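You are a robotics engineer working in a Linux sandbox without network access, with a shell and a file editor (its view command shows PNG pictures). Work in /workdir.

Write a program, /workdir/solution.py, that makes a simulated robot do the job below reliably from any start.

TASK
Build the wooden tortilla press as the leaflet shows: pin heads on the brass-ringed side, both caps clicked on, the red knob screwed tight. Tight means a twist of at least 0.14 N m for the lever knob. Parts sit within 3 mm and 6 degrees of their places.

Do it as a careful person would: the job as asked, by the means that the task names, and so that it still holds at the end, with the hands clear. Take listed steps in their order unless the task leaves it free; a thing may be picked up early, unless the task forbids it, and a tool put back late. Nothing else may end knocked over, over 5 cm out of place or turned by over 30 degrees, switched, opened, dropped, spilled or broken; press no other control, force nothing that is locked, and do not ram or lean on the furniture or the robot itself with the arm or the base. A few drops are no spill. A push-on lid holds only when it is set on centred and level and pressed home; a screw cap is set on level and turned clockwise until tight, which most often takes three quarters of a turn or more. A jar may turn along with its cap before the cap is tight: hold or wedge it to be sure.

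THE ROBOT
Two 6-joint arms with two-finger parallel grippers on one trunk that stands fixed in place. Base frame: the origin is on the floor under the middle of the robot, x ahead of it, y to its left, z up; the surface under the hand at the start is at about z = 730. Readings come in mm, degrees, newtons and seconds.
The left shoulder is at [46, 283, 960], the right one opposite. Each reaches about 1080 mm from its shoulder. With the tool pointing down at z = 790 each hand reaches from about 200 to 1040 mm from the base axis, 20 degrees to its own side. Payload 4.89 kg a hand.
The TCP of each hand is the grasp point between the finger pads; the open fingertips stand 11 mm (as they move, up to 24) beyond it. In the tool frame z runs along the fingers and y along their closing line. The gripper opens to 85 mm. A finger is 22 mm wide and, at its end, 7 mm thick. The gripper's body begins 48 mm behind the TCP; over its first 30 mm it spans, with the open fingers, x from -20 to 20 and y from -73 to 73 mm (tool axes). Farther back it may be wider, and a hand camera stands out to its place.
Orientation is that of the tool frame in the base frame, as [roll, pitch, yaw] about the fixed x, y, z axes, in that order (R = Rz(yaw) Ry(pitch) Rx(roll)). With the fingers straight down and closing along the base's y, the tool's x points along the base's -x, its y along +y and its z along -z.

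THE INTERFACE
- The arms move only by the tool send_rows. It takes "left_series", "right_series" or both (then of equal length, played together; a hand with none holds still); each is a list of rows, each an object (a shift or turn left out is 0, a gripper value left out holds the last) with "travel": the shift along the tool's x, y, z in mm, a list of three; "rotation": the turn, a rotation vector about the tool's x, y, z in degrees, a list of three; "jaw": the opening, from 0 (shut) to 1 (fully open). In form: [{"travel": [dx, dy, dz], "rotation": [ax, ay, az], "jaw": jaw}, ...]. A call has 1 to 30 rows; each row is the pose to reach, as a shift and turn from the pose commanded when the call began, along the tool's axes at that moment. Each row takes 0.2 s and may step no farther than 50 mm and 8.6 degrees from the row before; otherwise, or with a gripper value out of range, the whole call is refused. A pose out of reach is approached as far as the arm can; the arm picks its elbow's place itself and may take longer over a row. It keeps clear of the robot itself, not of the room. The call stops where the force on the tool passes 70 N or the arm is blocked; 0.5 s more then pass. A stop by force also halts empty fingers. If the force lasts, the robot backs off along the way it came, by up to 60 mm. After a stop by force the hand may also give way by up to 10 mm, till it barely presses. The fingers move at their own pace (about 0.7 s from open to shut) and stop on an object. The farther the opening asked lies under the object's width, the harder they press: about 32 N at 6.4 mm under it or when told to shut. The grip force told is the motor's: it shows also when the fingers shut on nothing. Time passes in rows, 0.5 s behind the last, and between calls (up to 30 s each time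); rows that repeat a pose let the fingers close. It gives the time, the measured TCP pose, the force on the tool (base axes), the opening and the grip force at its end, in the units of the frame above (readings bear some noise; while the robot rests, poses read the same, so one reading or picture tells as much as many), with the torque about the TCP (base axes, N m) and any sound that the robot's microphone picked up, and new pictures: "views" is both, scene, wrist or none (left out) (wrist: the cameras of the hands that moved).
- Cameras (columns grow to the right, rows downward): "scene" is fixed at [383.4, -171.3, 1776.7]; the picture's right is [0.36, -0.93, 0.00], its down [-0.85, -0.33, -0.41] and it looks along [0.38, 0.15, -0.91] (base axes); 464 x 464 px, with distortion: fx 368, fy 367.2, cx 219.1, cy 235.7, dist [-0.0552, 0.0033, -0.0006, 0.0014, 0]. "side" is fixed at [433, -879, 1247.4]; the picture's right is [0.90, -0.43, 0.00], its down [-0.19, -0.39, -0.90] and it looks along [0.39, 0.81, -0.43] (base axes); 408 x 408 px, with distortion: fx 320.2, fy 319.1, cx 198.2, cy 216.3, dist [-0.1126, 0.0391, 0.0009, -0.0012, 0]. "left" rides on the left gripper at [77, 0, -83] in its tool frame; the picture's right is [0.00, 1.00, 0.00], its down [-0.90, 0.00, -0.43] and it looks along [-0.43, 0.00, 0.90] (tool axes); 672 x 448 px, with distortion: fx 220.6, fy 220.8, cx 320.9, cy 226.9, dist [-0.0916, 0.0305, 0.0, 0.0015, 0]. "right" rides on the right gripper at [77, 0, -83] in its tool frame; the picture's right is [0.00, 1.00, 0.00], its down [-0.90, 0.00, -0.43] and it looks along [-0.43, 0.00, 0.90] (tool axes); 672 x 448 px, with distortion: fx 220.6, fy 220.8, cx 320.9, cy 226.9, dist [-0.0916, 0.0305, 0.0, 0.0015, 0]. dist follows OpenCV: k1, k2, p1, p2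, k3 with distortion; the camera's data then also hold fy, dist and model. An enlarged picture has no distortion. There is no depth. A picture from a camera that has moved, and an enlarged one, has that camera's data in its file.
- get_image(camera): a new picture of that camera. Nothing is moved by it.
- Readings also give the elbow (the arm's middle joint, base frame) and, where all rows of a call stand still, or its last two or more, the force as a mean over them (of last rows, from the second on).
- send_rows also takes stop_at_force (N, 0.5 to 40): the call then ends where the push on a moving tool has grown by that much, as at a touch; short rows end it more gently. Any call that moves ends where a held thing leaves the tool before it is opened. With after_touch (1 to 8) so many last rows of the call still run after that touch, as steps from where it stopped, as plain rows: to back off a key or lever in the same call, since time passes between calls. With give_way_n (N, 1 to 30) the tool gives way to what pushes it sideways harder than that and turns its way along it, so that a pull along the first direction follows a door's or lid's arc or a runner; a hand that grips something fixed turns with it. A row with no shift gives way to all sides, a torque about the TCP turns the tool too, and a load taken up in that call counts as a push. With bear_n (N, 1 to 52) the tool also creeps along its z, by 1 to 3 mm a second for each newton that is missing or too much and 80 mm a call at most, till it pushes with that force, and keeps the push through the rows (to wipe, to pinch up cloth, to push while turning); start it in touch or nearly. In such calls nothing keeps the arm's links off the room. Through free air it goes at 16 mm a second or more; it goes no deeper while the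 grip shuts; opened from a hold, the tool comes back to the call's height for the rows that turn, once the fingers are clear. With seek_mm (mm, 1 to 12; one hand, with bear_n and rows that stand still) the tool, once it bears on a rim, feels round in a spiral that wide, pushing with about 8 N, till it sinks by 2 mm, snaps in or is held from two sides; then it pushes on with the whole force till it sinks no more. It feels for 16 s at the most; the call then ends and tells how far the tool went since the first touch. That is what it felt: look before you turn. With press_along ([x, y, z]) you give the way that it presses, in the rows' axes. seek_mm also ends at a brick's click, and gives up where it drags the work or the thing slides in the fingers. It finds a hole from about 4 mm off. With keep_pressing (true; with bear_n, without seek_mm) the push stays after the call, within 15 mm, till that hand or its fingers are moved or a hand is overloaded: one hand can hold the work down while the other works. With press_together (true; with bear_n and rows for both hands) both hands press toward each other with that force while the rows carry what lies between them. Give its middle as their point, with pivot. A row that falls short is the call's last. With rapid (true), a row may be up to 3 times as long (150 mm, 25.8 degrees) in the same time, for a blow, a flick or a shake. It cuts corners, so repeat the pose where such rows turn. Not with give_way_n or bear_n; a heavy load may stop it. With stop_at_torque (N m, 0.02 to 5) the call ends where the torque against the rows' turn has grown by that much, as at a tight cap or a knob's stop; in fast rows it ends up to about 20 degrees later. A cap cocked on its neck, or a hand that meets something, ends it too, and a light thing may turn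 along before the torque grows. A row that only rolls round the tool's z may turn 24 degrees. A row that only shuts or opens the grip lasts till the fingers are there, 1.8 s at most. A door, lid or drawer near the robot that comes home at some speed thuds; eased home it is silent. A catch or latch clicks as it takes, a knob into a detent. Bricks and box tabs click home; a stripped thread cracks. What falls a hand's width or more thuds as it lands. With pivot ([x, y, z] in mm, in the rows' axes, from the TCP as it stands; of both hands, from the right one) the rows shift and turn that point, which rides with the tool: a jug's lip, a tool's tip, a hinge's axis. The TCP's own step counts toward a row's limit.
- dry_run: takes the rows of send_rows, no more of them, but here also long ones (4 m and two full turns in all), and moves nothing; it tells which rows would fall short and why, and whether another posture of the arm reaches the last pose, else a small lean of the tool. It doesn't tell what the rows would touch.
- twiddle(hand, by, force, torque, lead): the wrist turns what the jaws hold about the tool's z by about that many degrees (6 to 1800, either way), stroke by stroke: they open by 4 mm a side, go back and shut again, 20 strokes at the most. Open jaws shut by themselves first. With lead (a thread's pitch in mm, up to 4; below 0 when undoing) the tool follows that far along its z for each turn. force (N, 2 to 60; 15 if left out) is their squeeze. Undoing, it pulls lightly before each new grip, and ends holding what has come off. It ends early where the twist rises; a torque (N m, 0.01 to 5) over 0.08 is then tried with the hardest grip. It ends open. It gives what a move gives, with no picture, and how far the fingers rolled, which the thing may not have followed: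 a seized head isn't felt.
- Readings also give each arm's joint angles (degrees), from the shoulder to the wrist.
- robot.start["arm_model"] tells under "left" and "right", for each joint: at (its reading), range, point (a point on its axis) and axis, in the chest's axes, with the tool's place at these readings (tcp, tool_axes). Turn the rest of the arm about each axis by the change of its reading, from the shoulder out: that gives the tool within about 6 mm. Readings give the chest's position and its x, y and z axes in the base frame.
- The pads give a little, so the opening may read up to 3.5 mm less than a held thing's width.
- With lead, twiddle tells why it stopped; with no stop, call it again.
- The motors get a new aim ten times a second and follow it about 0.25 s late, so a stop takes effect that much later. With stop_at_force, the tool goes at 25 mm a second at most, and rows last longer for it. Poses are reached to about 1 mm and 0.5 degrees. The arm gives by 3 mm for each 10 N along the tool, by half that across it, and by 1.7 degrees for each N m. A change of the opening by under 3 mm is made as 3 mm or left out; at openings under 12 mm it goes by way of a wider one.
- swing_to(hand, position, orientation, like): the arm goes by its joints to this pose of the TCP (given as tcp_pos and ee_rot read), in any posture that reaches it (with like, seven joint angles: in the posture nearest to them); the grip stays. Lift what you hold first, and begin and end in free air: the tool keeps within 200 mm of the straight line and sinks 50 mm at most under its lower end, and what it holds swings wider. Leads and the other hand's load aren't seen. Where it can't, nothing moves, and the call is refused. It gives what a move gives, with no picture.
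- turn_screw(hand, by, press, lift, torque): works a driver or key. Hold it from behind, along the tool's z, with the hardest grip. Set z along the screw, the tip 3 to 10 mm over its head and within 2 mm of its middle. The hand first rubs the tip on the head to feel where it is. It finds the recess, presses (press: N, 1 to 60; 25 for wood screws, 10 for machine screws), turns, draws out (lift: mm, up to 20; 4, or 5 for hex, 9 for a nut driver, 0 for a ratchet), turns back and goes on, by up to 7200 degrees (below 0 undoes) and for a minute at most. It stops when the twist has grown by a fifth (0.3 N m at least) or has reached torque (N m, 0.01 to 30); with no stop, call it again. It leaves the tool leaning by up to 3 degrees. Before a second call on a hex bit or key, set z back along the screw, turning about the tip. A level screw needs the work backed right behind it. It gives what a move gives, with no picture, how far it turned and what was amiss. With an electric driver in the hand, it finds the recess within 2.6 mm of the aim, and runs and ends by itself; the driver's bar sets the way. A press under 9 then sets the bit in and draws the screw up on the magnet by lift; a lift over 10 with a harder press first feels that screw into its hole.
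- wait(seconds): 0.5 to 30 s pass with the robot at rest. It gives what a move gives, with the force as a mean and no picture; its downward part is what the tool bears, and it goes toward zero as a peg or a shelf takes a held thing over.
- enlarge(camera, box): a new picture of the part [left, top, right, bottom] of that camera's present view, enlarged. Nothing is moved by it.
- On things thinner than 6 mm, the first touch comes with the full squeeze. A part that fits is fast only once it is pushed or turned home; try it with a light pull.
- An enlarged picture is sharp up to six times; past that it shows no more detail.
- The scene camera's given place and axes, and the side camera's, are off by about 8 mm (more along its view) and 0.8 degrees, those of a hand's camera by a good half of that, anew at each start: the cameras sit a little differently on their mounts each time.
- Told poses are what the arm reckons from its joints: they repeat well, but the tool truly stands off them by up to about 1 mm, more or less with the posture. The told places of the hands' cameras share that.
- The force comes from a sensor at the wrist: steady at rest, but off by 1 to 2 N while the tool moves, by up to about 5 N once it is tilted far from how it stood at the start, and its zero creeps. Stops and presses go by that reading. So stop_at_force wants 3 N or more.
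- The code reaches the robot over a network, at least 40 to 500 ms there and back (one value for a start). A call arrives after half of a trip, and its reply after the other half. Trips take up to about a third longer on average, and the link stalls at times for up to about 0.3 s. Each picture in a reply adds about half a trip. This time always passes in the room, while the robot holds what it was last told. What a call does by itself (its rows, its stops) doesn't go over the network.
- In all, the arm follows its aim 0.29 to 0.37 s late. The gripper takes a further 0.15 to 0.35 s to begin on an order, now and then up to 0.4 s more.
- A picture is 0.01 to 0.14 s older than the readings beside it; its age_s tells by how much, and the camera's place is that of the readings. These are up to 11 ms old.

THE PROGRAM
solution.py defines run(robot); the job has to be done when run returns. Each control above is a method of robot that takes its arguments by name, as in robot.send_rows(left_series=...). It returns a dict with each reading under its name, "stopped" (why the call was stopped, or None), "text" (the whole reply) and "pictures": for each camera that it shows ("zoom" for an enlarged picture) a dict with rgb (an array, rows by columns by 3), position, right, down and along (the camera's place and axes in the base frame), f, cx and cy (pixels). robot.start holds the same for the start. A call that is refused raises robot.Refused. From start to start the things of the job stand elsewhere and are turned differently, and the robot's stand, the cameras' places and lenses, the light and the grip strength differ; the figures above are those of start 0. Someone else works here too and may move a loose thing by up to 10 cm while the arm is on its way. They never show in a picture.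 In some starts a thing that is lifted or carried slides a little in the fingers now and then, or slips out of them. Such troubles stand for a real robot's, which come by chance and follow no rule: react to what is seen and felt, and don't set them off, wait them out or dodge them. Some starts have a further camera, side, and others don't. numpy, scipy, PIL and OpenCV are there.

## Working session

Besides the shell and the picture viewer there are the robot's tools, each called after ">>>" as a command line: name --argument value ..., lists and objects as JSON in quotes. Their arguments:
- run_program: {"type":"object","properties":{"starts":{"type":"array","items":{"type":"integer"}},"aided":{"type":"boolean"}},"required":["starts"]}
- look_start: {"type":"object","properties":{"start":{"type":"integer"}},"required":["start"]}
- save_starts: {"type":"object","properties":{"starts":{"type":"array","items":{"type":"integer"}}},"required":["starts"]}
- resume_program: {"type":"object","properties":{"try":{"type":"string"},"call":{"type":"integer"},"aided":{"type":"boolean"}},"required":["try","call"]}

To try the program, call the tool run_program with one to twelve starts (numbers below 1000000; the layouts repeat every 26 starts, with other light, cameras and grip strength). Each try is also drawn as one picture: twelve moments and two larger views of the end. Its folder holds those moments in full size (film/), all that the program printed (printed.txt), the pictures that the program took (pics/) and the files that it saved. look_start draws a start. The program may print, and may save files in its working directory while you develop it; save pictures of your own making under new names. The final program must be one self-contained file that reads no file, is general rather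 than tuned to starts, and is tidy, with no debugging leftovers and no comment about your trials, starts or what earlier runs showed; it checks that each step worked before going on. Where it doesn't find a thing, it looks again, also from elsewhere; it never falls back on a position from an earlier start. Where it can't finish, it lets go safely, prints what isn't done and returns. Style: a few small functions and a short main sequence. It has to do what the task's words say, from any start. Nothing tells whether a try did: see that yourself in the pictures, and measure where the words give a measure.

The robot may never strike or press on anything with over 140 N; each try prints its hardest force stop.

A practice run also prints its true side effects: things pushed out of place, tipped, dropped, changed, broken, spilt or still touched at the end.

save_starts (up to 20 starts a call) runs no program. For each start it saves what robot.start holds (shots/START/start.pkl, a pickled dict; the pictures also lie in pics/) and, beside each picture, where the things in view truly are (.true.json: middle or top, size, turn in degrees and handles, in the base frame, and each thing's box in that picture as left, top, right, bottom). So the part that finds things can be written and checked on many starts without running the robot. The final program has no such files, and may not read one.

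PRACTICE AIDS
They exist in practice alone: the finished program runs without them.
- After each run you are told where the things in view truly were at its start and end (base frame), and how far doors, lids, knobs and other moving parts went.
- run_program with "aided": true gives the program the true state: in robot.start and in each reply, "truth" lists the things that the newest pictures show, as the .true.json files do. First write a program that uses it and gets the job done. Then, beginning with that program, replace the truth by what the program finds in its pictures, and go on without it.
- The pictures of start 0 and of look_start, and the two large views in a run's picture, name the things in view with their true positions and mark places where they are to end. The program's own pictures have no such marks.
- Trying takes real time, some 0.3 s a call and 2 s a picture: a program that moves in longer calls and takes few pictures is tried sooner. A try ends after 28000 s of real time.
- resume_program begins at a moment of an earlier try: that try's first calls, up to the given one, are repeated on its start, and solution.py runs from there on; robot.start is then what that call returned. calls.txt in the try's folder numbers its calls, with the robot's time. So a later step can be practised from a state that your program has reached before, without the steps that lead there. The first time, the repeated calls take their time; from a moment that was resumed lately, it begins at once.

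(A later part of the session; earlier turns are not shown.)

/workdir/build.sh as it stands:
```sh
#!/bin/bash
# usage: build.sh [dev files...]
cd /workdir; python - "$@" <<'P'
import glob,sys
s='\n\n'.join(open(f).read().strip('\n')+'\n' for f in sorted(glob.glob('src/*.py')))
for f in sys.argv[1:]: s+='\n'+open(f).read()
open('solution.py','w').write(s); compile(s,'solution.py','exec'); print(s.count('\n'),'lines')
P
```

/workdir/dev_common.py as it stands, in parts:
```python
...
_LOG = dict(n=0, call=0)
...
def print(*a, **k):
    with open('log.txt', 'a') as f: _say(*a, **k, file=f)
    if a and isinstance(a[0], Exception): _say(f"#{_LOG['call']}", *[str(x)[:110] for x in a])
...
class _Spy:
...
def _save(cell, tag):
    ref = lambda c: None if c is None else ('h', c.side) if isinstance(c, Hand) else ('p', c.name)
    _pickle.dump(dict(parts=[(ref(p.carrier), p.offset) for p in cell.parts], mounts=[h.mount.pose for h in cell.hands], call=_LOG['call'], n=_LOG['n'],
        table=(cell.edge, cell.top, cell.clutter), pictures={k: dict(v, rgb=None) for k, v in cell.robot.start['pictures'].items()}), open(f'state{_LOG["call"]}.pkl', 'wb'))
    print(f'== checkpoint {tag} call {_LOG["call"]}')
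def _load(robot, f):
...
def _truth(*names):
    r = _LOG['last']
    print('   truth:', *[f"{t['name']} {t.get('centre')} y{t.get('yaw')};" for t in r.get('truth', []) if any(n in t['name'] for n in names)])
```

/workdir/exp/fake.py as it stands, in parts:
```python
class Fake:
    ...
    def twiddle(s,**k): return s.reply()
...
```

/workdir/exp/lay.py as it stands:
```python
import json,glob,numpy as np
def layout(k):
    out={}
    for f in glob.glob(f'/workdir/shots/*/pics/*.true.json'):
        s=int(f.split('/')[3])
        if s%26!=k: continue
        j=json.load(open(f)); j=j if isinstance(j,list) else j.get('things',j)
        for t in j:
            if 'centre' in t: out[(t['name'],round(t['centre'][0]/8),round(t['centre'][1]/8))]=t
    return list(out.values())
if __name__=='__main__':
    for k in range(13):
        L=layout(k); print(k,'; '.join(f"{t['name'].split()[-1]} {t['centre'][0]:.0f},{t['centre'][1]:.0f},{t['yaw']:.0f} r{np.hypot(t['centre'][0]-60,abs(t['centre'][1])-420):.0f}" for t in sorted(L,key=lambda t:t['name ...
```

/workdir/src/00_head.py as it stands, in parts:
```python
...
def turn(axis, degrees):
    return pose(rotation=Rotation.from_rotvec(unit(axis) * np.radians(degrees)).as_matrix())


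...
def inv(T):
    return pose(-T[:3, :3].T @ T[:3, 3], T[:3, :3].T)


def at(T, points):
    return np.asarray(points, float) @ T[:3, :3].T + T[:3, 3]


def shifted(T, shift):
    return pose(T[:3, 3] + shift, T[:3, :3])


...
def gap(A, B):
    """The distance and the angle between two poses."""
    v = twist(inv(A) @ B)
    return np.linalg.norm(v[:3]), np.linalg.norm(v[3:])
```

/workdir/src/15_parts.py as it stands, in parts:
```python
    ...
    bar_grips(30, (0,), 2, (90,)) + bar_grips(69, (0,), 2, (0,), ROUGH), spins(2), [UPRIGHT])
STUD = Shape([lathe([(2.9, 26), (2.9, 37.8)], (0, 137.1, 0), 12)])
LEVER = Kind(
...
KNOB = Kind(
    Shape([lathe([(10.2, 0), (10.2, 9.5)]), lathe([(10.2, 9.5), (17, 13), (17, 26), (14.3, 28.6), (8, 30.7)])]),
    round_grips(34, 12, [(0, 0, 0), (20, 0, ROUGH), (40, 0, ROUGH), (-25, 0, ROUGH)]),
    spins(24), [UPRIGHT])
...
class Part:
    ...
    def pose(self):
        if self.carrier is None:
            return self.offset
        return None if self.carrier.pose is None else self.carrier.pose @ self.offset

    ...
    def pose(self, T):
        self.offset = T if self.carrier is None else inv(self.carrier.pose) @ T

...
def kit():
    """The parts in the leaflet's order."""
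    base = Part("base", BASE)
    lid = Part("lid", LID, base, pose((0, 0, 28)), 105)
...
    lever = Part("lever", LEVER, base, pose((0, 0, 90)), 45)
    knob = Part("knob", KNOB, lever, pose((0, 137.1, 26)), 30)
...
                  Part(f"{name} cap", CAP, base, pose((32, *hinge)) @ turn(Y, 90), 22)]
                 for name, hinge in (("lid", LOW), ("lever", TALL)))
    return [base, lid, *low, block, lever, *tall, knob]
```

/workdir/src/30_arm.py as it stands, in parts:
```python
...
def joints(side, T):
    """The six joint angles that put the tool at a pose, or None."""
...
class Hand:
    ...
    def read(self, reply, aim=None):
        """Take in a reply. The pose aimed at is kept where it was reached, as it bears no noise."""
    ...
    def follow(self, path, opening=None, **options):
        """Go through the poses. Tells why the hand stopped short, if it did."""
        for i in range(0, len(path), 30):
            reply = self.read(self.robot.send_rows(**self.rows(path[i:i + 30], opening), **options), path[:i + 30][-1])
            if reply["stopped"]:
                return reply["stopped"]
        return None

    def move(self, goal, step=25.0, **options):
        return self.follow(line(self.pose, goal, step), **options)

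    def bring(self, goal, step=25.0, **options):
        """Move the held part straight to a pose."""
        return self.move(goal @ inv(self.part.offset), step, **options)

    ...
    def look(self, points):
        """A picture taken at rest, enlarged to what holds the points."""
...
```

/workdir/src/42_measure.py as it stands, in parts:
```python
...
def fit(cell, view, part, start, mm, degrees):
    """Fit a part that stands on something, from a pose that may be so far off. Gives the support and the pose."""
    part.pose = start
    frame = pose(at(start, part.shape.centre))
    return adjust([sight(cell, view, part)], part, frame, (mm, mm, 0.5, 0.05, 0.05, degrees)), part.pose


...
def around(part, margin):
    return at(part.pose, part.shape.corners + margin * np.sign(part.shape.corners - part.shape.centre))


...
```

View /workdir/v/a.png

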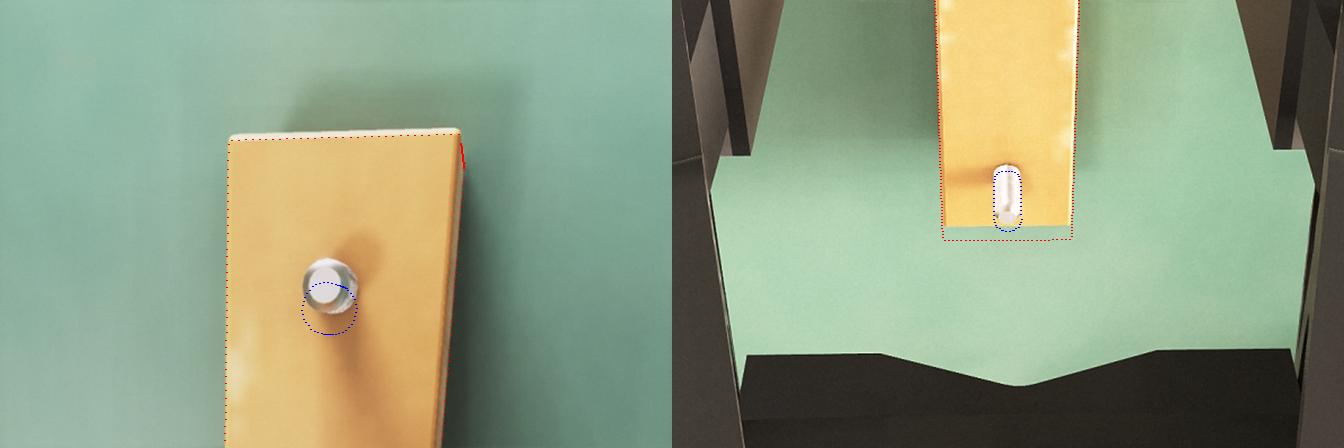

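```bash
cd /workdir && python - <<'E'
import sys; sys.path.insert(0,'exp')
from lay import layout
for t in layout(0): print(t['name'],t.get('size'),t['centre'],[k for k in t if k not in('name','size','centre','yaw','box')])
E
sed -i 's/STUD = Shape(\[lathe(\[(2.9, 26), (2.9, 37.8)\], (0, 137.1, 0), 12)\])/STUD = Shape([lathe([(3, 26), (3, 37), (2, 38)], (0, 132, 0), 12)])/; s/pose((0, 137.1, 26)), 30)/pose((0, 132, 26)), 30)/' src/15_parts.py; grep -n "132" src/15_parts.py
cat > exp/m1.py <<'E'
def run(robot):
    robot=_Spy(robot); cell=_load(robot,'/workdir/runs/016_start3/state196.pkl')
    base,lid,pin,cap,block,lever,pin2,cap2,knob=cell.parts
    hand=knob.carrier
    seat=min((knob.seat@s for s in KNOB.spins),key=lambda S:gap(lever.pose@S,knob.pose)[1])
    knob.offset=inv(KNOB.grips[0].pose)
    def roll(by,**k):
        n=int(abs(by)/20)+1
        return hand.follow([hand.pose@turn(Z,by*i/n) for i in range(1,n+1)],**k)
    def rep(): print('short',(inv(lever.pose@seat)@knob.pose)[:3,3],'roll',joints(hand.side,hand.pose)[5],_LOG['last']['right_joint angles'][-1],[l for l in _LOG['last']['text'].split('\n') if 'allow' in l])
    hand.bring(lever.pose@seat@pose((0,0,30))); rep()
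    v=hand.look(at(lever.pose,(0,132,30))+np.array(list(product((-25,25),repeat=3))))
    fit(cell,v,lever,lever.pose,1.2,.5)
    hand.bring(lever.pose@seat@pose((0,0,16)))
    j=joints(hand.side,hand.pose)[5]; j2=joints(hand.side,hand.pose@turn(Z,10))[5]
    roll((-160*np.sign(j2-j)-j)*np.sign(j2-j)); rep()
    _save(cell,'rolled')
    hand.move(shifted(hand.pose,-16*Z),1,stop_at_force=5); rep()
    for k in range(4):
        roll(80,bear_n=6); hand.read(_LOG['last']); rep()
    _save(cell,'turned')
    hand.move(shifted(hand.pose,3*Z),.5,stop_at_force=3); rep()
    for k in range(4):
        r=robot.twiddle(hand=hand.side,by=720,force=15,torque=0.2,lead=1.0); hand.read(r); rep()
        hand.look(around(knob,20)); _truth('knob','base','lever')
E
./build.sh dev_common.py exp/m1.py
```

```text
press base [160.0, 250.0, 121.0] [831.0, -42.0, 790.0] ['tilt', 'foot_top_z']
press lid [160.0, 198.0, 59.0] [900.0, 192.0, 759.0] ['tilt', 'foot_top_z']
pressure block [30.0, 72.0, 14.0] [863.0, -262.0, 737.0] ['tilt', 'foot_top_z']
press lever [30.0, 268.0, 38.0] [873.0, -376.0, 749.0] ['tilt', 'foot_top_z']
hinge pin [18.0, 18.0, 91.0] [662.0, 221.0, 737.0] ['tilt', 'foot_top_z']
hinge pin [18.0, 18.0, 91.0] [709.0, 185.0, 737.0] ['tilt', 'foot_top_z']
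lever knob [34.0, 34.0, 31.0] [789.0, -217.0, 745.0] ['tilt', 'foot_top_z']
pin cap [18.0, 18.0, 17.0] [743.0, 105.0, 738.0] ['tilt', 'foot_top_z']
pin cap [18.0, 18.0, 17.0] [713.0, -165.0, 738.0] ['tilt', 'foot_top_z']
62:STUD = Shape([lathe([(3, 26), (3, 37), (2, 38)], (0, 132, 0), 12)])
125:    knob = Part("knob", KNOB, lever, pose((0, 132, 26)), 30)
1308 lines
```

>>> resume_program --try "016_start3" --call 196 --aided true

```text
start 3: the program ran to its end; ended at 753 s after 23 calls; force stops 0; side effects: none; picture: runs/017_start3/film.png
truly, at the start (base frame, mm): press base middle [766.0, -176.0, 790.0], turned -86.0 degrees; press lid middle [882.0, 83.0, 759.0], turned -96.0 degrees; pressure block middle [993.0, -160.0, 737.0], turned 118.0 degrees; press lever middle [870.0, -473.0, 749.0], turned 102.0 degrees; hinge pin middle [646.0, 164.0, 737.0], turned 22.0 degrees; hinge pin middle [699.0, 138.0, 737.0], turned 8.0 degrees; lever knob middle [881.0, -304.0, 745.0], turned 5.0 degrees; pin cap middle [724.0, -9.0, 738.0], turned -33.0 degrees; pin cap middle [697.0, -403.0, 738.0], turned 137.0 degrees
truly, at the end (base frame, mm): press base middle [725.0, -180.0, 790.0], turned -86.0 degrees; press lid middle [744.0, -179.0, 787.0], turned -86.0 degrees; pressure block middle [725.0, -180.0, 813.0], turned 94.0 degrees; press lever middle [741.0, -179.0, 839.0], turned -86.0 degrees; hinge pin middle [830.0, -169.0, 792.0], turned 4.0 degrees; hinge pin middle [621.0, -185.0, 832.0], turned 4.0 degrees; lever knob middle [857.0, -170.0, 862.0], turned 131.0 degrees; pin cap middle [624.0, -228.0, 832.0], turned 4.0 degrees; pin cap middle [833.0, -212.0, 792.0], turned -176.0 degrees; tortilla press leaflet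 middle [1161.0, -306.0, 863.0], turned -88.0 degrees
```

```bash
cd /workdir && cat runs/017_start3/log.txt | cut -c1-290
```

```text
short [-0. -0. 30.] roll -101.36131037207481 -101.1 ["right joints allow a turn about the tool's z of: [270.0, -70.0]"]
   fit o036 f839 lever sup 1.00 [-0.16  0.02  0.15  0.   -0.    0.08]
short [ 0.  0. 16.] roll -160.0 -159.8 ["right joints allow a turn about the tool's z of: [330.0, -10.0]"]
== checkpoint rolled call 201
 #202 send_rows {'stop_at_force': 5} r p[ 857.9 -170.2  885.4] F[-0.4  0.3  1.9] T[-0.02 -0.08  0.01] w33.7 stopped in row 17 (right hand): touch
short [-0.63  1.03  3.16] roll -160.21108606204552 -160.2 ["right joints allow a turn about the tool's z of: [330.0, -10.0]"]
 #203 send_rows {'bear_n': 6} r p[ 857.6 -170.7  884.5] F[-2.7 -1.3  6.7] T[-0.12  0.1   0.03] w33.7 
short [-0.15  0.34  2.26] roll -79.96777250092357 -80.0 ["right joints allow a turn about the tool's z of: [250.0, -90.0]"]
 #204 send_rows {'bear_n': 6} r p[ 857.  -170.4  884.5] F[-3.8  0.2  6.6] T[-0.05  0.12  0.03] w33.7 
short [-0.77 -0.05  2.26] roll 0.08563817621972897 0.1 ["right joints allow a turn about the tool's z of: [170.0, -170.0]"]
 #205 send_rows {'bear_n': 6} r p[ 857.5 -170.7  884.7] F[1.5 0.5 7.3] T[-0.06  0.4   0.01] w33.7 
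short [-0.17  0.13  2.46] roll 80.05141105031103 80.0 ["right joints allow a turn about the tool's z of: [90.0, -250.0]"]
 #206 send_rows {'bear_n': 6} r p[ 858.3 -170.3  884.1] F[ 0.2 -0.8  4.7] T[0.07 0.05 0.03] w33.7 
short [-0.5   1.27  1.86] roll 160.14295395050507 160.2 ["right joints allow a turn about the tool's z of: [10.0, -330.0]"]
== checkpoint turned call 206
 #207 send_rows {'stop_at_force': 3} r p[ 858.1 -170.   884.4] F[-0.2 -0.5  1.4] T[ 0.09 -0.05 -0.02] w33.7 
short [-0.8   1.25  2.16] roll 160.08307945135945 160.1 ["right joints allow a turn about the tool's z of: [10.0, -330.0]"]
 #208 twiddle {'hand': 'right', 'by': 720, 'force': 15, 'torque': 0.2, 'lead': 1.0} r p[ 857.1 -169.4  882.9] F[-0.9 -0.1  0.8] T[ 0.05 -0.12 -0.01] w50.0 fingers rolled: 720.0 / strokes: 6
short [-1.22  0.71  0.66] roll -19.46589229508958 -19.5 []
   truth: press base [725.0, -180.0, 790.0] y-86.0; press lever [742.0, -178.0, 839.0] y-86.0; lever knob [857.0, -170.0, 865.0] y166.0;
 #211 twiddle {'hand': 'right', 'by': 720, 'force': 15, 'torque': 0.2, 'lead': 1.0} r p[ 856.6 -169.7  887. ] F[-0.6 -0.1  0.3] T[ 0.01 -0.08  0.  ] w49.6 fingers rolled: 720.0 / strokes: 6
short [-1.    0.33  4.76] roll -18.552053588413568 -18.6 []
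   truth: press base [725.0, -180.0, 790.0] y-86.0; press lever [741.0, -179.0, 839.0] y-86.0; lever knob [857.0, -170.0, 863.0] y167.0;
 #214 twiddle {'hand': 'right', 'by': 720, 'force': 15, 'torque': 0.2, 'lead': 1.0} r p[ 856.8 -169.7  888. ] F[-0.7  0.1  0.8] T[-0.01 -0.08 -0.01] w49.2 fingers rolled: 374.0 / strokes: 5 / stopped: the twist at the wrist rose to the torque asked for
short [-1.15  0.62  5.76] roll 23.43624660748306 23.4 []
   truth: press base [725.0, -180.0, 790.0] y-86.0; press lever [741.0, -179.0, 839.0] y-86.0; lever knob [857.0, -170.0, 862.0] y137.0;
 #217 twiddle {'hand': 'right', 'by': 720, 'force': 15, 'torque': 0.2, 'lead': 1.0} r p[ 856.9 -169.9  888.3] F[-0.6  0.   0.8] T[ 0.02 -0.08  0.01] w48.1 fingers rolled: 1.0 / strokes: 2 / stopped: the twist at the wrist rose to the torque asked for
short [-0.94  0.65  6.06] roll 28.213740863259478 28.2 []
   truth: press base [725.0, -180.0, 790.0] y-86.0; press lever [741.0, -179.0, 839.0] y-86.0; lever knob [857.0, -170.0, 862.0] y131.0;
```

```bash
cd /workdir && ls && wc -l src/*.py dev_common.py exp/*.py && cat build.sh
```

```text
build.sh
dev_common.py
exp
mont.py
pics
runs
shots
solution.py
src
start0
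v
    83 src/00_head.py
   116 src/10_shapes.py
    28 src/12_gripper.py
   129 src/15_parts.py
   130 src/20_vision.py
   109 src/30_arm.py
   188 src/40_plan.py
    81 src/42_measure.py
   138 src/45_find.py
   187 src/70_job.py
    78 dev_common.py
    10 exp/c1.py
    34 exp/e1.py
    44 exp/e2.py
    12 exp/e3.py
     9 exp/f1.py
    61 exp/f2.py
    61 exp/f3.py
    63 exp/f4.py
    30 exp/fake.py
    84 exp/fit0.py
    17 exp/g1.py
    18 exp/g2.py
    13 exp/lay.py
    90 exp/lib0.py
     5 exp/load.py
    25 exp/m1.py
    10 exp/m2.py
    22 exp/m3.py
    22 exp/models0.py
    25 exp/models1.py
    12 exp/mont.py
    16 exp/o1.py
    27 exp/r1.py
     8 exp/t1.py
    15 exp/t10.py
    29 exp/t11.py
    26 exp/t2.py
    11 exp/t3.py
     6 exp/t4.py
    24 exp/t5.py
    13 exp/t6.py
     9 exp/t7.py
    28 exp/t8.py
    13 exp/t9.py
  2159 total
#!/bin/bash
# usage: build.sh [dev files...]
cd /workdir; python - "$@" <<'P'
import glob,sys
s='\n\n'.join(open(f).read().strip('\n')+'\n' for f in sorted(glob.glob('src/*.py')))
for f in sys.argv[1:]: s+='\n'+open(f).read()
open('solution.py','w').write(s); compile(s,'solution.py','exec'); print(s.count('\n'),'lines')
P
```

```bash
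cd /workdir && cat src/00_head.py src/10_shapes.py src/12_gripper.py src/15_parts.py
```

```text
"""Assemble the wooden tortilla press in the leaflet's order.

The hand cameras are calibrated on the fingers, the parts are found by colour and measured by
fitting their edges, and every grasp and path is checked for reach and clearance.
Units are mm, degrees and newtons; poses are 4 x 4 matrices in the robot's base frame.
"""
from collections import namedtuple
from functools import lru_cache
from itertools import product
from operator import itemgetter

import cv2
import numpy as np
from scipy.ndimage import gaussian_filter1d
from scipy.spatial import ConvexHull
from scipy.spatial.transform import Rotation

X, Y, Z = np.eye(3)
TABLE = 730.0
SIDES = {"left": 1, "right": -1}
first = itemgetter(0)


class Trouble(Exception):
    """A step did not go as planned."""


# ---------------------------------------------------------------- poses

def unit(v):
    return np.asarray(v, float) / np.linalg.norm(v)


def pose(position=(0, 0, 0), rotation=np.eye(3)):
    T = np.eye(4)
    T[:3, :3], T[:3, 3] = rotation, position
    return T


def turn(axis, degrees):
    return pose(rotation=Rotation.from_rotvec(unit(axis) * np.radians(degrees)).as_matrix())


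def flat(x, y, yaw=0.0, z=TABLE):
    return pose((x, y, z)) @ turn(Z, yaw)


def tool(azimuth, tilt=0.0, lean=0.0):
    """The tool pointing down with its camera toward the azimuth; a tilt lifts the camera."""
    return turn(Z, azimuth) @ turn(X, 180 + lean) @ turn(Y, tilt)


def inv(T):
    return pose(-T[:3, :3].T @ T[:3, 3], T[:3, :3].T)


def at(T, points):
    return np.asarray(points, float) @ T[:3, :3].T + T[:3, 3]


def shifted(T, shift):
    return pose(T[:3, 3] + shift, T[:3, :3])


def nudge(v):
    """The pose of a shift and a rotation vector, six numbers."""
    return pose(v[:3], Rotation.from_rotvec(v[3:], degrees=True).as_matrix())


def twist(T):
    return np.r_[T[:3, 3], Rotation.from_matrix(T[:3, :3]).as_rotvec(degrees=True)]


def heading(v):
    return np.degrees(np.arctan2(v[1], v[0]))


def gap(A, B):
    """The distance and the angle between two poses."""
    v = twist(inv(A) @ B)
    return np.linalg.norm(v[:3]), np.linalg.norm(v[3:])


# ---------------------------------------------------------------- shapes

class Solid:
    """A convex body. An edge is its two ends and the normals of its two faces."""

    def __init__(self, points, rounding=0.0):
        points = np.array(points, float)
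        hull = ConvexHull(points)
        normals = hull.equations[:, :3]
        self.corners, self.rounding = points[hull.vertices], rounding
        self.planes = np.unique(hull.equations.round(6), axis=0)
        self.edges = np.array([[*points[np.delete(hull.simplices[i], k)], normals[i], normals[j]]
                               for i, others in enumerate(hull.neighbors) for k, j in enumerate(others)
                               if j > i and normals[i] @ normals[j] < 0.99999])
        self.centre = (points.min(0) + points.max(0)) / 2
        self.radius = np.linalg.norm(points - self.centre, axis=1).max()


def box(xs, ys, zs, rounding=0.0):
    return Solid(list(product(xs, ys, zs)), rounding)


def slab(xs, ys, zs, radii, rounding=0.0):
    """A box whose four edges along x have radii: bottom near, bottom far, top far, top near."""
    outline = []
    for k, r in enumerate(radii):
        y, z = ys[0] + r if k in (0, 3) else ys[1] - r, zs[0] + r if k < 2 else zs[1] - r
        outline += [(y + r * np.cos(a), z + r * np.sin(a))
                    for a in np.radians(180 + 90 * k + np.linspace(0, 90, 6 if r else 1))]
    return Solid([(x, y, z) for x in xs for y, z in outline], rounding)


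def lathe(profile, centre=(0, 0, 0), sides=24):
    angles = np.arange(sides) * 2 * np.pi / sides
    return Solid(np.add([(r * np.cos(a), r * np.sin(a), z) for r, z in profile for a in angles], centre))


def circle(centre, normal, radius):
    """The edges of a circle drawn on a face."""
    u = np.cross(normal, Y)
    angles = np.linspace(0, 2 * np.pi, 21)[:, None]
    rim = centre + radius * (np.cos(angles) * u + np.sin(angles) * np.cross(normal, u))
    return np.array([[a, b, normal, normal] for a, b in zip(rim, rim[1:])])


def spread(counts):
    """For edges that get so many points each: every point's edge, and how far along it lies."""
    index = np.repeat(np.arange(len(counts)), counts)
    return index, (np.arange(len(index)) - np.repeat(np.cumsum(counts) - counts, counts) + 0.5) / counts[index]


class Shape:
    """Convex solids, with circles drawn on them."""

    def __init__(self, solids, circles=()):
        self.solids = solids
        self.edges = np.vstack([s.edges for s in solids] + list(circles))
        self.rounding = np.concatenate([np.full(len(s.edges), s.rounding) for s in solids]
                                       + [np.zeros(len(c)) for c in circles])
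        self.bend = (self.edges[:, 2] * self.edges[:, 3]).sum(1)
        self.lengths = np.linalg.norm(self.edges[:, 1] - self.edges[:, 0], axis=1)
        self.corners = np.vstack([s.corners for s in solids])
        self.centre = (self.corners.min(0) + self.corners.max(0)) / 2
        self.radius = np.linalg.norm(self.corners - self.centre, axis=1).max()
        index, along = spread((self.lengths // 9).astype(int))
        skin = np.vstack([self.corners, self.edges[index, 0]
                          + along[:, None] * (self.edges[index, 1] - self.edges[index, 0])])
        self.skin = skin[np.unique((skin / 3).round(), axis=0, return_index=True)[1]]

    def outline(self, eye, step):
        """Points on the contours, creases and circles that face the eye, their directions and weights."""
        a, b, n1, n2 = self.edges.transpose(1, 0, 2)
        ray = (eye - a) / np.linalg.norm(eye - a, axis=1)[:, None]
        f1, f2, drawn = (ray * n1).sum(1), (ray * n2).sum(1), self.bend > 0.99999
        contour = f1 * f2 < 0
        crease = ((self.bend < 0.6) | drawn) & (np.minimum(f1, f2) > 0.2)
        out = np.where(contour[:, None], n1 * abs(f2)[:, None] + n2 * abs(f1)[:, None], n1 + n2)
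        inset = out / np.linalg.norm(out, axis=1)[:, None] - (n1 + n2) / (1 + self.bend)[:, None]
        counts = np.ceil(self.lengths / step).astype(int) * (contour | crease)
        i, along = spread(counts)
        points = a[i] + (b - a)[i] * along[:, None] + inset[i] * self.rounding[i, None]
        weights = self.lengths[i] / counts[i] / step * np.where(contour | drawn, 1.0, 0.4)[i]
        lift = (n1 * 1.5 * drawn[:, None] - inset * self.rounding[:, None])[i]
        return points, (b - a)[i] / self.lengths[i, None], weights, points + lift

    def hides(self, eye, points):
        """Which points the shape hides from the eye."""
        rays = eye - points
        far = np.linalg.norm(rays, axis=1)
        rays, hidden = rays / far[:, None], np.zeros(len(points), bool)
        for solid in self.solids:
            near = ~hidden & (np.linalg.norm(np.cross(solid.centre - points, rays), axis=1) < solid.radius)
            if near.any():
                rate = rays[near] @ solid.planes[:, :3].T + 1e-9
                cross = -(points[near] @ solid.planes[:, :3].T + solid.planes[:, 3] + 0.05) / rate
                hidden[near] = (np.where(rate < 0, cross, 0.2).max(1).clip(0.2)
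                                < np.minimum(np.where(rate > 0, cross, 1e9).min(1), far[near]))
        return hidden

    def distance(self, points, limit):
        """How near the nearest of the points is, up to the limit; below zero inside."""
        for solid in self.solids:
            near = points[((points - solid.centre) ** 2).sum(1) < (solid.radius + max(limit, 0)) ** 2]
            if len(near):
                limit = min(limit, (near @ solid.planes[:, :3].T + solid.planes[:, 3]).max(1).min())
        return limit


def apart(a, A, b, B, limit):
    """The clearance between the shapes a and b at the poses A and B, up to the limit."""
    if np.linalg.norm(at(A, a.centre) - at(B, b.centre)) > a.radius + b.radius + limit:
        return limit
    T = inv(B) @ A
    return a.distance(at(inv(T), b.skin), b.distance(at(T, a.skin), limit))


def fingertip(opening):
    """How far the fingertips stand beyond the TCP."""
    return np.sqrt(57.15 ** 2 - (opening / 2 - 4.9) ** 2) - 32.0


@lru_cache(None)
def pad(side, opening):
    tip, arc = fingertip(opening), np.radians(np.linspace(0, 90, 5))
    outline = [(6.2 + 4.8 * np.cos(a), tip - 4.8 + 4.8 * np.sin(a)) for a in arc] + [(11, tip - 37.3)]
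    return Solid([(s * x, side * (opening / 2 + y), z) for s in (-1, 1) for x, z in outline for y in (0.2, 6.7)])


@lru_cache(None)
def gripper(opening):
    """The palm, the fingers and their links in the tool frame."""
    tip, half = fingertip(opening), opening / 2
    knuckle = np.interp(opening, (0, 85), (62, 70)), np.interp(opening, (0, 85), (-58, -84))
    solids = [Solid([(x, s * y, z) for x in (-20, 20) for s in (-1, 1) for y, z in ((21, -47), (41, -75), (41, -100))])]
    for s in (-1, 1):
        links = [(19.5, half + 1, tip - 39), (19.5, half + 8, tip - 34), (14, half + 29, tip - 36),
                 (14, half + 33, tip - 44), (14, *knuckle), (14, knuckle[0] - 8, knuckle[1] - 9), (19.5, 6, -75)]
        solids += [pad(s, opening), box((-7.5, 7.5), (s * (half + 6), s * (half + 13.5)), (tip - 38, tip - 2)),
                   Solid([(k * x, s * y, z) for x, y, z in links for k in (-1, 1)])]
    return Shape(solids)


WRIST = Shape([lathe([(41, -100), (41, -290)], sides=12), box((-58, -20), (-18, 18), (-120, -80)),
               Solid([(x, y, z) for x, z in ((35, -127), (97, -104), (86, -75), (60, -87)) for y in (-18, 18)])])
# ---------------------------------------------------------------- the parts
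# A part's x runs along the hinge pins, away from the brass; it goes to its seat along its -z.

LOW, TALL = (105, 63), (-105, 103)
SPARE, LET_GO = 16, 7
ROUGH = 5.0


class Kind:
    """A shape, the grips on it, the turns that leave it as it is, and the ways it rests on the table."""

    def __init__(self, shape, grips, spins, rests):
        self.shape, self.grips, self.spins, self.rests = shape, grips, spins, rests


class Grip:
    """A pose of the tool on a part, with the pads' ends over a point and down to its height.
    A grip that costs ROUGH or more only serves to shift the part."""

    def __init__(self, orientation, width, point, cost):
        T = orientation @ pose((0, 0, 11 - fingertip(width)))
        low = min(at(T, pad(s, w).corners)[:, 2].min() for s in (-1, 1) for w in (width, width + SPARE))
        self.pose, self.width, self.cost = shifted(T, np.subtract(point, low * Z)), width, cost


def bar_grips(width, places, floor, azimuths=(90, -90), extra=0.0):
    return [Grip(tool(azimuth, tilt, lean), width, (0, y, floor),
                 extra + abs(tilt) / 20 + (ROUGH + abs(lean) / 5 if lean or y != places[0] else 0))
            for y in places for azimuth in azimuths
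            for tilt, lean in [(t, 0) for t in (0, 15, -15, 30, -30, 45)] + [(0, k) for k in (12, -12, 24, -24)]]


def round_grips(width, floor, choices):
    """Grips on a round part, each by its tilt, its distance from the axis and its cost."""
    return [Grip(tool(0, tilt), width, (-np.sign(tilt) * aside, 0, floor), cost) for tilt, aside, cost in choices]


def bores(half, y, z):
    return [circle((s * (half - 1.1), y, z), s * X, 4.6) for s in (-1, 1)]


def spins(count):
    return [turn(Z, 360 * k / count) for k in range(count)]


UPRIGHT = np.eye(4)
BASE = Kind(
    Shape([box((-80, 80), (-125, 125), (0, 28), 2.8), box((-15.8, 15.8), (-125, -119), (28, 89))]
          + [slab((s * 15.8, s * 31.6), ys, (28, top), (0, 0, 16, 16), 0.8)
             for s in (-1, 1) for ys, top in (((-125, -85), 121), ((81.3, 125), 81))],
          [c for y, z in (LOW, TALL) for c in bores(31.6, y, z) + [circle((-32.2, y, z), -X, 14)]]),
    [Grip(tool(azimuth, tilt), 63, (0, y, z - 8), abs(tilt) / 20)
     for y, z in (LOW, TALL) for azimuth in (90, -90) for tilt in (0, 20, -20)],
    spins(1), [UPRIGHT])
LID = Kind(
    Shape([box((-80, 80), (-80, 80), (0, 22), 2.8), slab((-15.1, 15.1), (-70, 118), (22, 48.2), (0, 12, 12, 0), 1.5)]
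          + [lathe([(4, 48), (4, 57.7), (3, 58.7)], (0, y, 0), 12) for y in (20, -20)], bores(15.1, 105, 35)),
    bar_grips(30, (5, -50, 60), 25), spins(1), [UPRIGHT])
BLOCK = Kind(
    Shape([box((-15, 15), (-36, 36), (0, 14.1), 1.1)], [circle((0, y, 13), Z, 4.4) for y in (-20, 20)]),
    bar_grips(30, (0,), 2, (90,)) + bar_grips(69, (0,), 2, (0,), ROUGH), spins(2), [UPRIGHT])
STUD = Shape([lathe([(3, 26), (3, 37), (2, 38)], (0, 132, 0), 12)])
LEVER = Kind(
    Shape([slab((-15.1, 15.1), (-118.2, 150), (0, 26.3), (7, 0, 0, 7), 1.4), *STUD.solids], bores(15.1, -105, 13.2)),
    bar_grips(30, (-24, 16, 50), 3), spins(1), [UPRIGHT])
PIN = Kind(
    Shape([lathe([(9, 0), (9, 15), (8, 16)]), lathe([(2.5, -75), (4, -73.5), (4, 0)], sides=16)]),
    round_grips(18, 1.5, [(60, 6, 0), (68, 5.5, 1), (80, 4.5, ROUGH), (105, 5, ROUGH), (-75, 5, ROUGH),
                          (-60, 6, ROUGH)]),
    spins(24), [pose((0, 0, 9)) @ turn(Y, 86.1)])
CAP = Kind(
    Shape([lathe([(9, 0), (9, 15), (7, 17)])]),
    round_grips(18, 2, [(45, 0, 0), (38, 0, 1), (60, 6, 3), (0, 0, ROUGH), (25, 0, ROUGH), (-25, 0, ROUGH)]),
    spins(24), [UPRIGHT])
KNOB = Kind(
    Shape([lathe([(10.2, 0), (10.2, 9.5)]), lathe([(10.2, 9.5), (17, 13), (17, 26), (14.3, 28.6), (8, 30.7)])]),
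    round_grips(34, 12, [(0, 0, 0), (20, 0, ROUGH), (40, 0, ROUGH), (-25, 0, ROUGH)]),
    spins(24), [UPRIGHT])


class Body:
    """Something whose pose is estimated."""

    def __init__(self, shape, where):
        self.shape, self.pose = shape, where


class Part:
    """A part of the press. Its seat is a pose on its host, and its last run to it begins so far above.
    It rides with its carrier: a hand, its host, or nothing."""

    def __init__(self, name, kind, host=None, seat=None, run=0.0):
        self.name, self.kind, self.shape, self.host, self.seat, self.run = name, kind, kind.shape, host, seat, run
        self.carrier = self.offset = None

    @property
    def pose(self):
        if self.carrier is None:
            return self.offset
        return None if self.carrier.pose is None else self.carrier.pose @ self.offset

    @pose.setter
    def pose(self, T):
        self.offset = T if self.carrier is None else inv(self.carrier.pose) @ T

    def ride(self, carrier):
        self.carrier, self.pose = carrier, self.pose

    @property
    def loose(self):
        return self.carrier is None and self.host is not None

    @property
    def home(self):
        """Where the part belongs, with its host as it stands or as it will."""
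        return (self.host.home if self.host.loose else self.host.pose) @ self.seat


def kit():
    """The parts in the leaflet's order."""
    base = Part("base", BASE)
    lid = Part("lid", LID, base, pose((0, 0, 28)), 105)
    block = Part("block", BLOCK, lid, pose((0, 0, 48)), 25)
    lever = Part("lever", LEVER, base, pose((0, 0, 90)), 45)
    knob = Part("knob", KNOB, lever, pose((0, 132, 26)), 30)
    low, tall = ([Part(f"{name} pin", PIN, base, pose((-32.2, *hinge)) @ turn(Y, -90), 95),
                  Part(f"{name} cap", CAP, base, pose((32, *hinge)) @ turn(Y, 90), 22)]
                 for name, hinge in (("lid", LOW), ("lever", TALL)))
    return [base, lid, *low, block, lever, *tall, knob]
```

```bash
cd /workdir && cat src/20_vision.py src/30_arm.py
```

```text
# ---------------------------------------------------------------- pictures

CAMERA = pose((77, 0, -83)) @ turn(Y, -25.5) @ turn(Z, 90)
PICTURE = np.array([672, 448])
TRIALS = np.random.default_rng(0).uniform(-2, 2, (5000, 6))

Probe = namedtuple("Probe", "points slopes weights scale offsets strength places")


def lens(points, picture):
    """The pixels of points given in a camera's axes."""
    x, y = (points[:, :2] / points[:, 2:].clip(1)).T
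    k1, k2, p1, p2, _ = picture.get("dist", [0] * 5)
    r2 = np.minimum(x * x + y * y, 9)
    k = 1 + k1 * r2 + k2 * r2 * r2
    return np.c_[(x * k + 2 * p1 * x * y + p2 * (r2 + 2 * x * x)) * picture["f"] + picture["cx"],
                 (y * k + p1 * (r2 + 2 * y * y) + 2 * p2 * x * y) * picture.get("fy", picture["f"]) + picture["cy"]]


def sample(image, pixels, border=cv2.BORDER_REPLICATE):
    return cv2.remap(image, pixels.astype(np.float32), None, cv2.INTER_LINEAR, borderMode=border)


class View:
    """A picture of a hand camera, with the tool's pose and the gripper that is in the way."""

    def __init__(self, picture, mount, opening):
        axes = np.c_[picture["right"], picture["down"], picture["along"]]
        self.tool = pose(picture["position"], Rotation.from_matrix(axes).as_matrix()) @ inv(CAMERA)
        self.picture, self.mount = picture, mount
        self.gripper = Body(gripper(round(opening)), self.tool)
        self.logs = np.log(cv2.GaussianBlur(picture["rgb"].astype(np.float32), (0, 0), 0.7) + 20)
        light = self.logs.mean(2, keepdims=True)
        self.contrast = 2 * (self.logs - light) + 0.7 * light

    @property
    def camera(self):
        return self.tool @ self.mount.pose

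    def pixels(self, points):
        return lens(at(inv(self.camera), points), self.picture)

    def shows(self, points, bodies):
        """Which points are in the picture and hidden by none of the bodies."""
        pixels, eye = self.pixels(points), self.camera[:3, 3]
        seen = ((pixels > 3) & (pixels < PICTURE - 4)).all(1)
        for body in bodies:
            back = inv(body.pose)
            seen[seen] = ~body.shape.hides(at(back, eye), at(back, points[seen]))
        return seen

    def edges(self, pixels, normals, reach):
        """Along each normal: the steps taken, the strength of an edge at each (0 to 1) and its exact place."""
        step = 0.5 if reach < 10 else 1.0
        offsets = step * np.arange(-(reach // step) - 4, reach // step + 5)
        across = pixels[:, None] + offsets[:, None] * normals[:, None]
        aside = (normals[:, ::-1] * (2, -2))[:, None]
        profile = sum(sample(self.contrast, across + k * aside) for k in (-1, 0, 1)) / 3
        slope = np.linalg.norm(gaussian_filter1d(profile, 1, axis=1, order=1), axis=2) / step
        before, here, after = slope[:, :-2], slope[:, 1:-1], slope[:, 2:]
        fraction = (before - after) / np.minimum(2 * (before - 2 * here + after), -1e-9)
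        return (offsets[1:-1], (here > before) * (here >= after) * here / (here + 0.05),
                offsets[1:-1] + step * fraction.clip(-1, 1))

    def probe(self, body, others, reach):
        """The edges within reach (mm) of points on a body's outline; None where it is out of sight.
        The slopes tell how a shift of a point moves it toward them; the scale is in pixels per mm."""
        eye = at(inv(body.pose), self.camera[:3, 3])
        scale = self.picture["f"] / max(np.linalg.norm(body.shape.centre - eye), 0.8 * body.shape.radius)
        points, ways, weights, lifted = body.shape.outline(eye, 6 / scale)
        seen = self.shows(at(body.pose, lifted), [body, *others])
        if seen.sum() < 4:
            return None
        points, ways = at(body.pose, points[seen]), ways[seen] @ body.pose[:3, :3].T
        pixels = self.pixels(points)
        slopes = np.stack([self.pixels(points + 0.1 * axis) - pixels for axis in (X, Y, Z)], 2) / 0.1
        tangents = (slopes @ ways[..., None])[..., 0]
        lengths = np.linalg.norm(tangents, axis=1) + 1e-9
        normals = tangents[:, ::-1] * (1, -1) / lengths[:, None]
        offsets, strength, places = self.edges(pixels, normals, max(2.5, reach * scale))
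        return Probe(points, (normals[:, None] @ slopes)[:, 0] / scale, weights[seen] * np.minimum(1, lengths / scale),
                     scale, offsets / scale, strength, places / scale)


def probes(sights, mover, frame, reach):
    """The probe of each sight, and how a nudge of the mover in the frame shifts its points."""
    for view, body, others in sights:
        probe = view.probe(body, others, reach)
        if probe:
            sign, axes = (1, frame) if mover is body else (-1, view.tool @ frame)
            local = probe.slopes @ axes[:3, :3]
            yield probe, sign * np.c_[local, np.radians(np.cross(at(inv(axes), probe.points), local))]


def scan(sights, mover, frame, trials):
    """The trial nudge that puts most of the outline near edges."""
    scores = np.zeros(len(trials))
    for probe, rows in probes(sights, mover, frame, 2 + 1.5 * abs(trials).max()):
        step = probe.offsets[1] - probe.offsets[0]
        slack = np.hypot(0.06 * abs(trials).max(), 1 / probe.scale) / step
        near = np.max([np.roll(probe.strength, k, 1) * np.exp(-0.5 * (k / slack) ** 2)
                       for k in range(-int(2 * slack), int(2 * slack) + 1)], 0)
        index = ((trials @ rows.T - probe.offsets[0]) / step).round().astype(int).clip(0, len(probe.offsets) - 1)
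        scores += near[np.arange(len(rows)), index] @ probe.weights
    return trials[scores.argmax()]


def adjust(sights, mover, frame, tolerances):
    """Fit the pose of a body, or of a camera's mount, to the edges in pictures.

    A sight is a view, a body and the bodies that may hide it. The tolerances are three shifts and
    three turns in the frame. Gives the share of the outline that lies on edges in the end,
    or a half where none of it is in sight.
    """
    start, prior = mover.pose, np.array(tolerances, float) ** -2
    change, support = scan(sights, mover, frame, TRIALS * tolerances), 0.0
    for reach in (1.5, 1.2, 1, 0.7, 0.5, 0.5):
        mover.pose = frame @ nudge(change) @ inv(frame) @ start
        normal, push, hits, total = np.diag(prior), -prior * change, 0.5, 1.0
        for probe, rows in probes(sights, mover, frame, 2.5 * reach):
            width = max(reach, 1 / probe.scale)
            best = np.arange(len(rows)), (probe.strength * np.exp(-(probe.offsets / width) ** 2 / 4)).argmax(1)
            misses, strength = probe.places[best], probe.strength[best]
            trust = probe.weights * strength / (1 + (misses / 0.6 / width) ** 2) / (0.12 + (1.2 / probe.scale) ** 2)
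            normal, push = normal + rows.T @ (rows * trust[:, None]), push + rows.T @ (trust * misses)
            hits += probe.weights @ ((strength > 0.25) & (abs(misses) < 0.25 + 0.9 / probe.scale))
            total += probe.weights.sum()
        change, support = change + np.linalg.solve(normal, push), hits / total
    mover.pose = frame @ nudge(change) @ inv(frame) @ start
    return support
# ---------------------------------------------------------------- arms

SHOULDER = np.array([60.0, 420.0, 960.0])
UPPER_ARM, FOREARM, OFFSET, WRIST_LINK, TOOL_LENGTH = 425.0, 392.0, 134.0, 100.0, 242.0
MIRROR = np.diag([1.0, -1.0, 1.0, 1.0])


def cross(a, b):
    return np.array([a[1] * b[2] - a[2] * b[1], a[2] * b[0] - a[0] * b[2], a[0] * b[1] - a[1] * b[0]])


def joints(side, T):
    """The six joint angles that put the tool at a pose, or None."""
    T = T if side == "left" else MIRROR @ T @ MIRROR
    x, z = T[:3, 0], T[:3, 2]
    wrist = T[:3, 3] - TOOL_LENGTH * z - SHOULDER
    swing = np.arctan2(wrist[1], wrist[0]) + np.arcsin(min(1, OFFSET / np.hypot(*wrist[:2])))
    ahead = np.array([np.cos(swing), np.sin(swing), 0])
    across = cross(Z, ahead)
    link = unit(cross(z, across) + 1e-9)
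    out, up = (wrist - WRIST_LINK * link) @ ahead, wrist[2] - WRIST_LINK * link[2]
    cosine = (out ** 2 + up ** 2 - UPPER_ARM ** 2 - FOREARM ** 2) / (2 * UPPER_ARM * FOREARM)
    if abs(cosine) > 1:
        return None
    elbow = np.arccos(cosine)
    shoulder = np.arctan2(out, up) - np.arctan2(FOREARM * np.sin(elbow), UPPER_ARM + FOREARM * cosine)
    return np.degrees([swing, shoulder, elbow, np.arctan2(link @ ahead, link[2]), np.arcsin(z @ across),
                       np.arctan2(cross(link, x) @ z, -link @ x)])


def reached(side, angles):
    """The tool's pose at these joint angles."""
    swing, shoulder, elbow, pitch, bend, roll = np.radians(angles)
    ahead = np.array([np.cos(swing), np.sin(swing), 0])
    across = cross(Z, ahead)
    upper, fore, link = (np.sin(a) * ahead + np.cos(a) * Z for a in (shoulder, shoulder + elbow, pitch))
    z = np.sin(bend) * across + np.cos(bend) * cross(across, link)
    x = np.sin(roll) * cross(z, link) - np.cos(roll) * link
    wrist = SHOULDER + UPPER_ARM * upper + FOREARM * fore - OFFSET * across + WRIST_LINK * link
    T = pose(wrist + TOOL_LENGTH * z, np.c_[x, cross(z, x), z])
    return T if side == "left" else MIRROR @ T @ MIRROR


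def strain(side, T):
    """How awkward a pose is for the arm; infinite where it is out of reach."""
    angles = joints(side, T) if T[2, 2] < -0.5 else None
    if angles is None or angles[2] < 18 or abs(angles[5]) > 168:
        return np.inf
    return (max(0, 48 - angles[2]) / 15) ** 2 + (max(0, abs(angles[5]) - 120) / 30) ** 2 + (T[2, 1] / 0.3) ** 2


def line(A, B, step=25.0):
    """Poses along the straight way from A to B."""
    distance, angle = gap(A, B)
    count = int(max(distance / step, angle / 5)) + 1
    return [A @ nudge(twist(inv(A) @ B) * k / count) for k in range(1, count + 1)]


class Hand:
    """An arm with its gripper and camera, and the part that it holds."""

    def __init__(self, robot, side):
        self.robot, self.side, self.mount = robot, side, Body(None, CAMERA)
        self.part = None
        self.read(robot.start)

    def read(self, reply, aim=None):
        """Take in a reply. The pose aimed at is kept where it was reached, as it bears no noise."""
        told = pose(reply[f"{self.side}_tcp_pos"],
                    Rotation.from_euler("xyz", reply[f"{self.side}_ee_rot"], degrees=True).as_matrix())
        self.pose = told if aim is None or reply["stopped"] or max(gap(told, aim)) > 2 else aim
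        self.opening = float(np.clip(reply[f"{self.side}_grip_width"], 0, 85))
        self.force = np.array(reply[f"{self.side}_force"])
        return reply

    def rows(self, path, opening=None):
        jaw = {} if opening is None else {"jaw": min(1.0, opening / 85)}
        steps = [twist(inv(self.pose) @ T) for T in path]
        return {f"{self.side}_series": [{"travel": v[:3].tolist(), "rotation": v[3:].tolist(), **jaw} for v in steps]}

    def follow(self, path, opening=None, **options):
        """Go through the poses. Tells why the hand stopped short, if it did."""
        for i in range(0, len(path), 30):
            reply = self.read(self.robot.send_rows(**self.rows(path[i:i + 30], opening), **options), path[:i + 30][-1])
            if reply["stopped"]:
                return reply["stopped"]
        return None

    def move(self, goal, step=25.0, **options):
        return self.follow(line(self.pose, goal, step), **options)

    def bring(self, goal, step=25.0, **options):
        """Move the held part straight to a pose."""
        return self.move(goal @ inv(self.part.offset), step, **options)

    def jaws(self, opening):
        self.follow([self.pose] * 3, opening)

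    def look(self, points):
        """A picture taken at rest, enlarged to what holds the points."""
        pixels = lens(at(inv(self.pose @ self.mount.pose), points), self.robot.start["pictures"][self.side])
        low, high = pixels.min(0).clip(0, PICTURE), pixels.max(0).clip(0, PICTURE)
        half = PICTURE / 2 * np.clip(1.15 * ((high - low) / PICTURE).max(), 1 / 6, 0.7)
        middle = np.clip((low + high) / 2, half, PICTURE - half)
        frame = np.r_[middle - half, middle + half].round().astype(int).tolist()
        self.robot.wait(seconds=0.5)
        view = View(self.robot.enlarge(camera=self.side, box=frame)["pictures"]["zoom"], self.mount, self.opening)
        self.pose = view.tool
        return view
```

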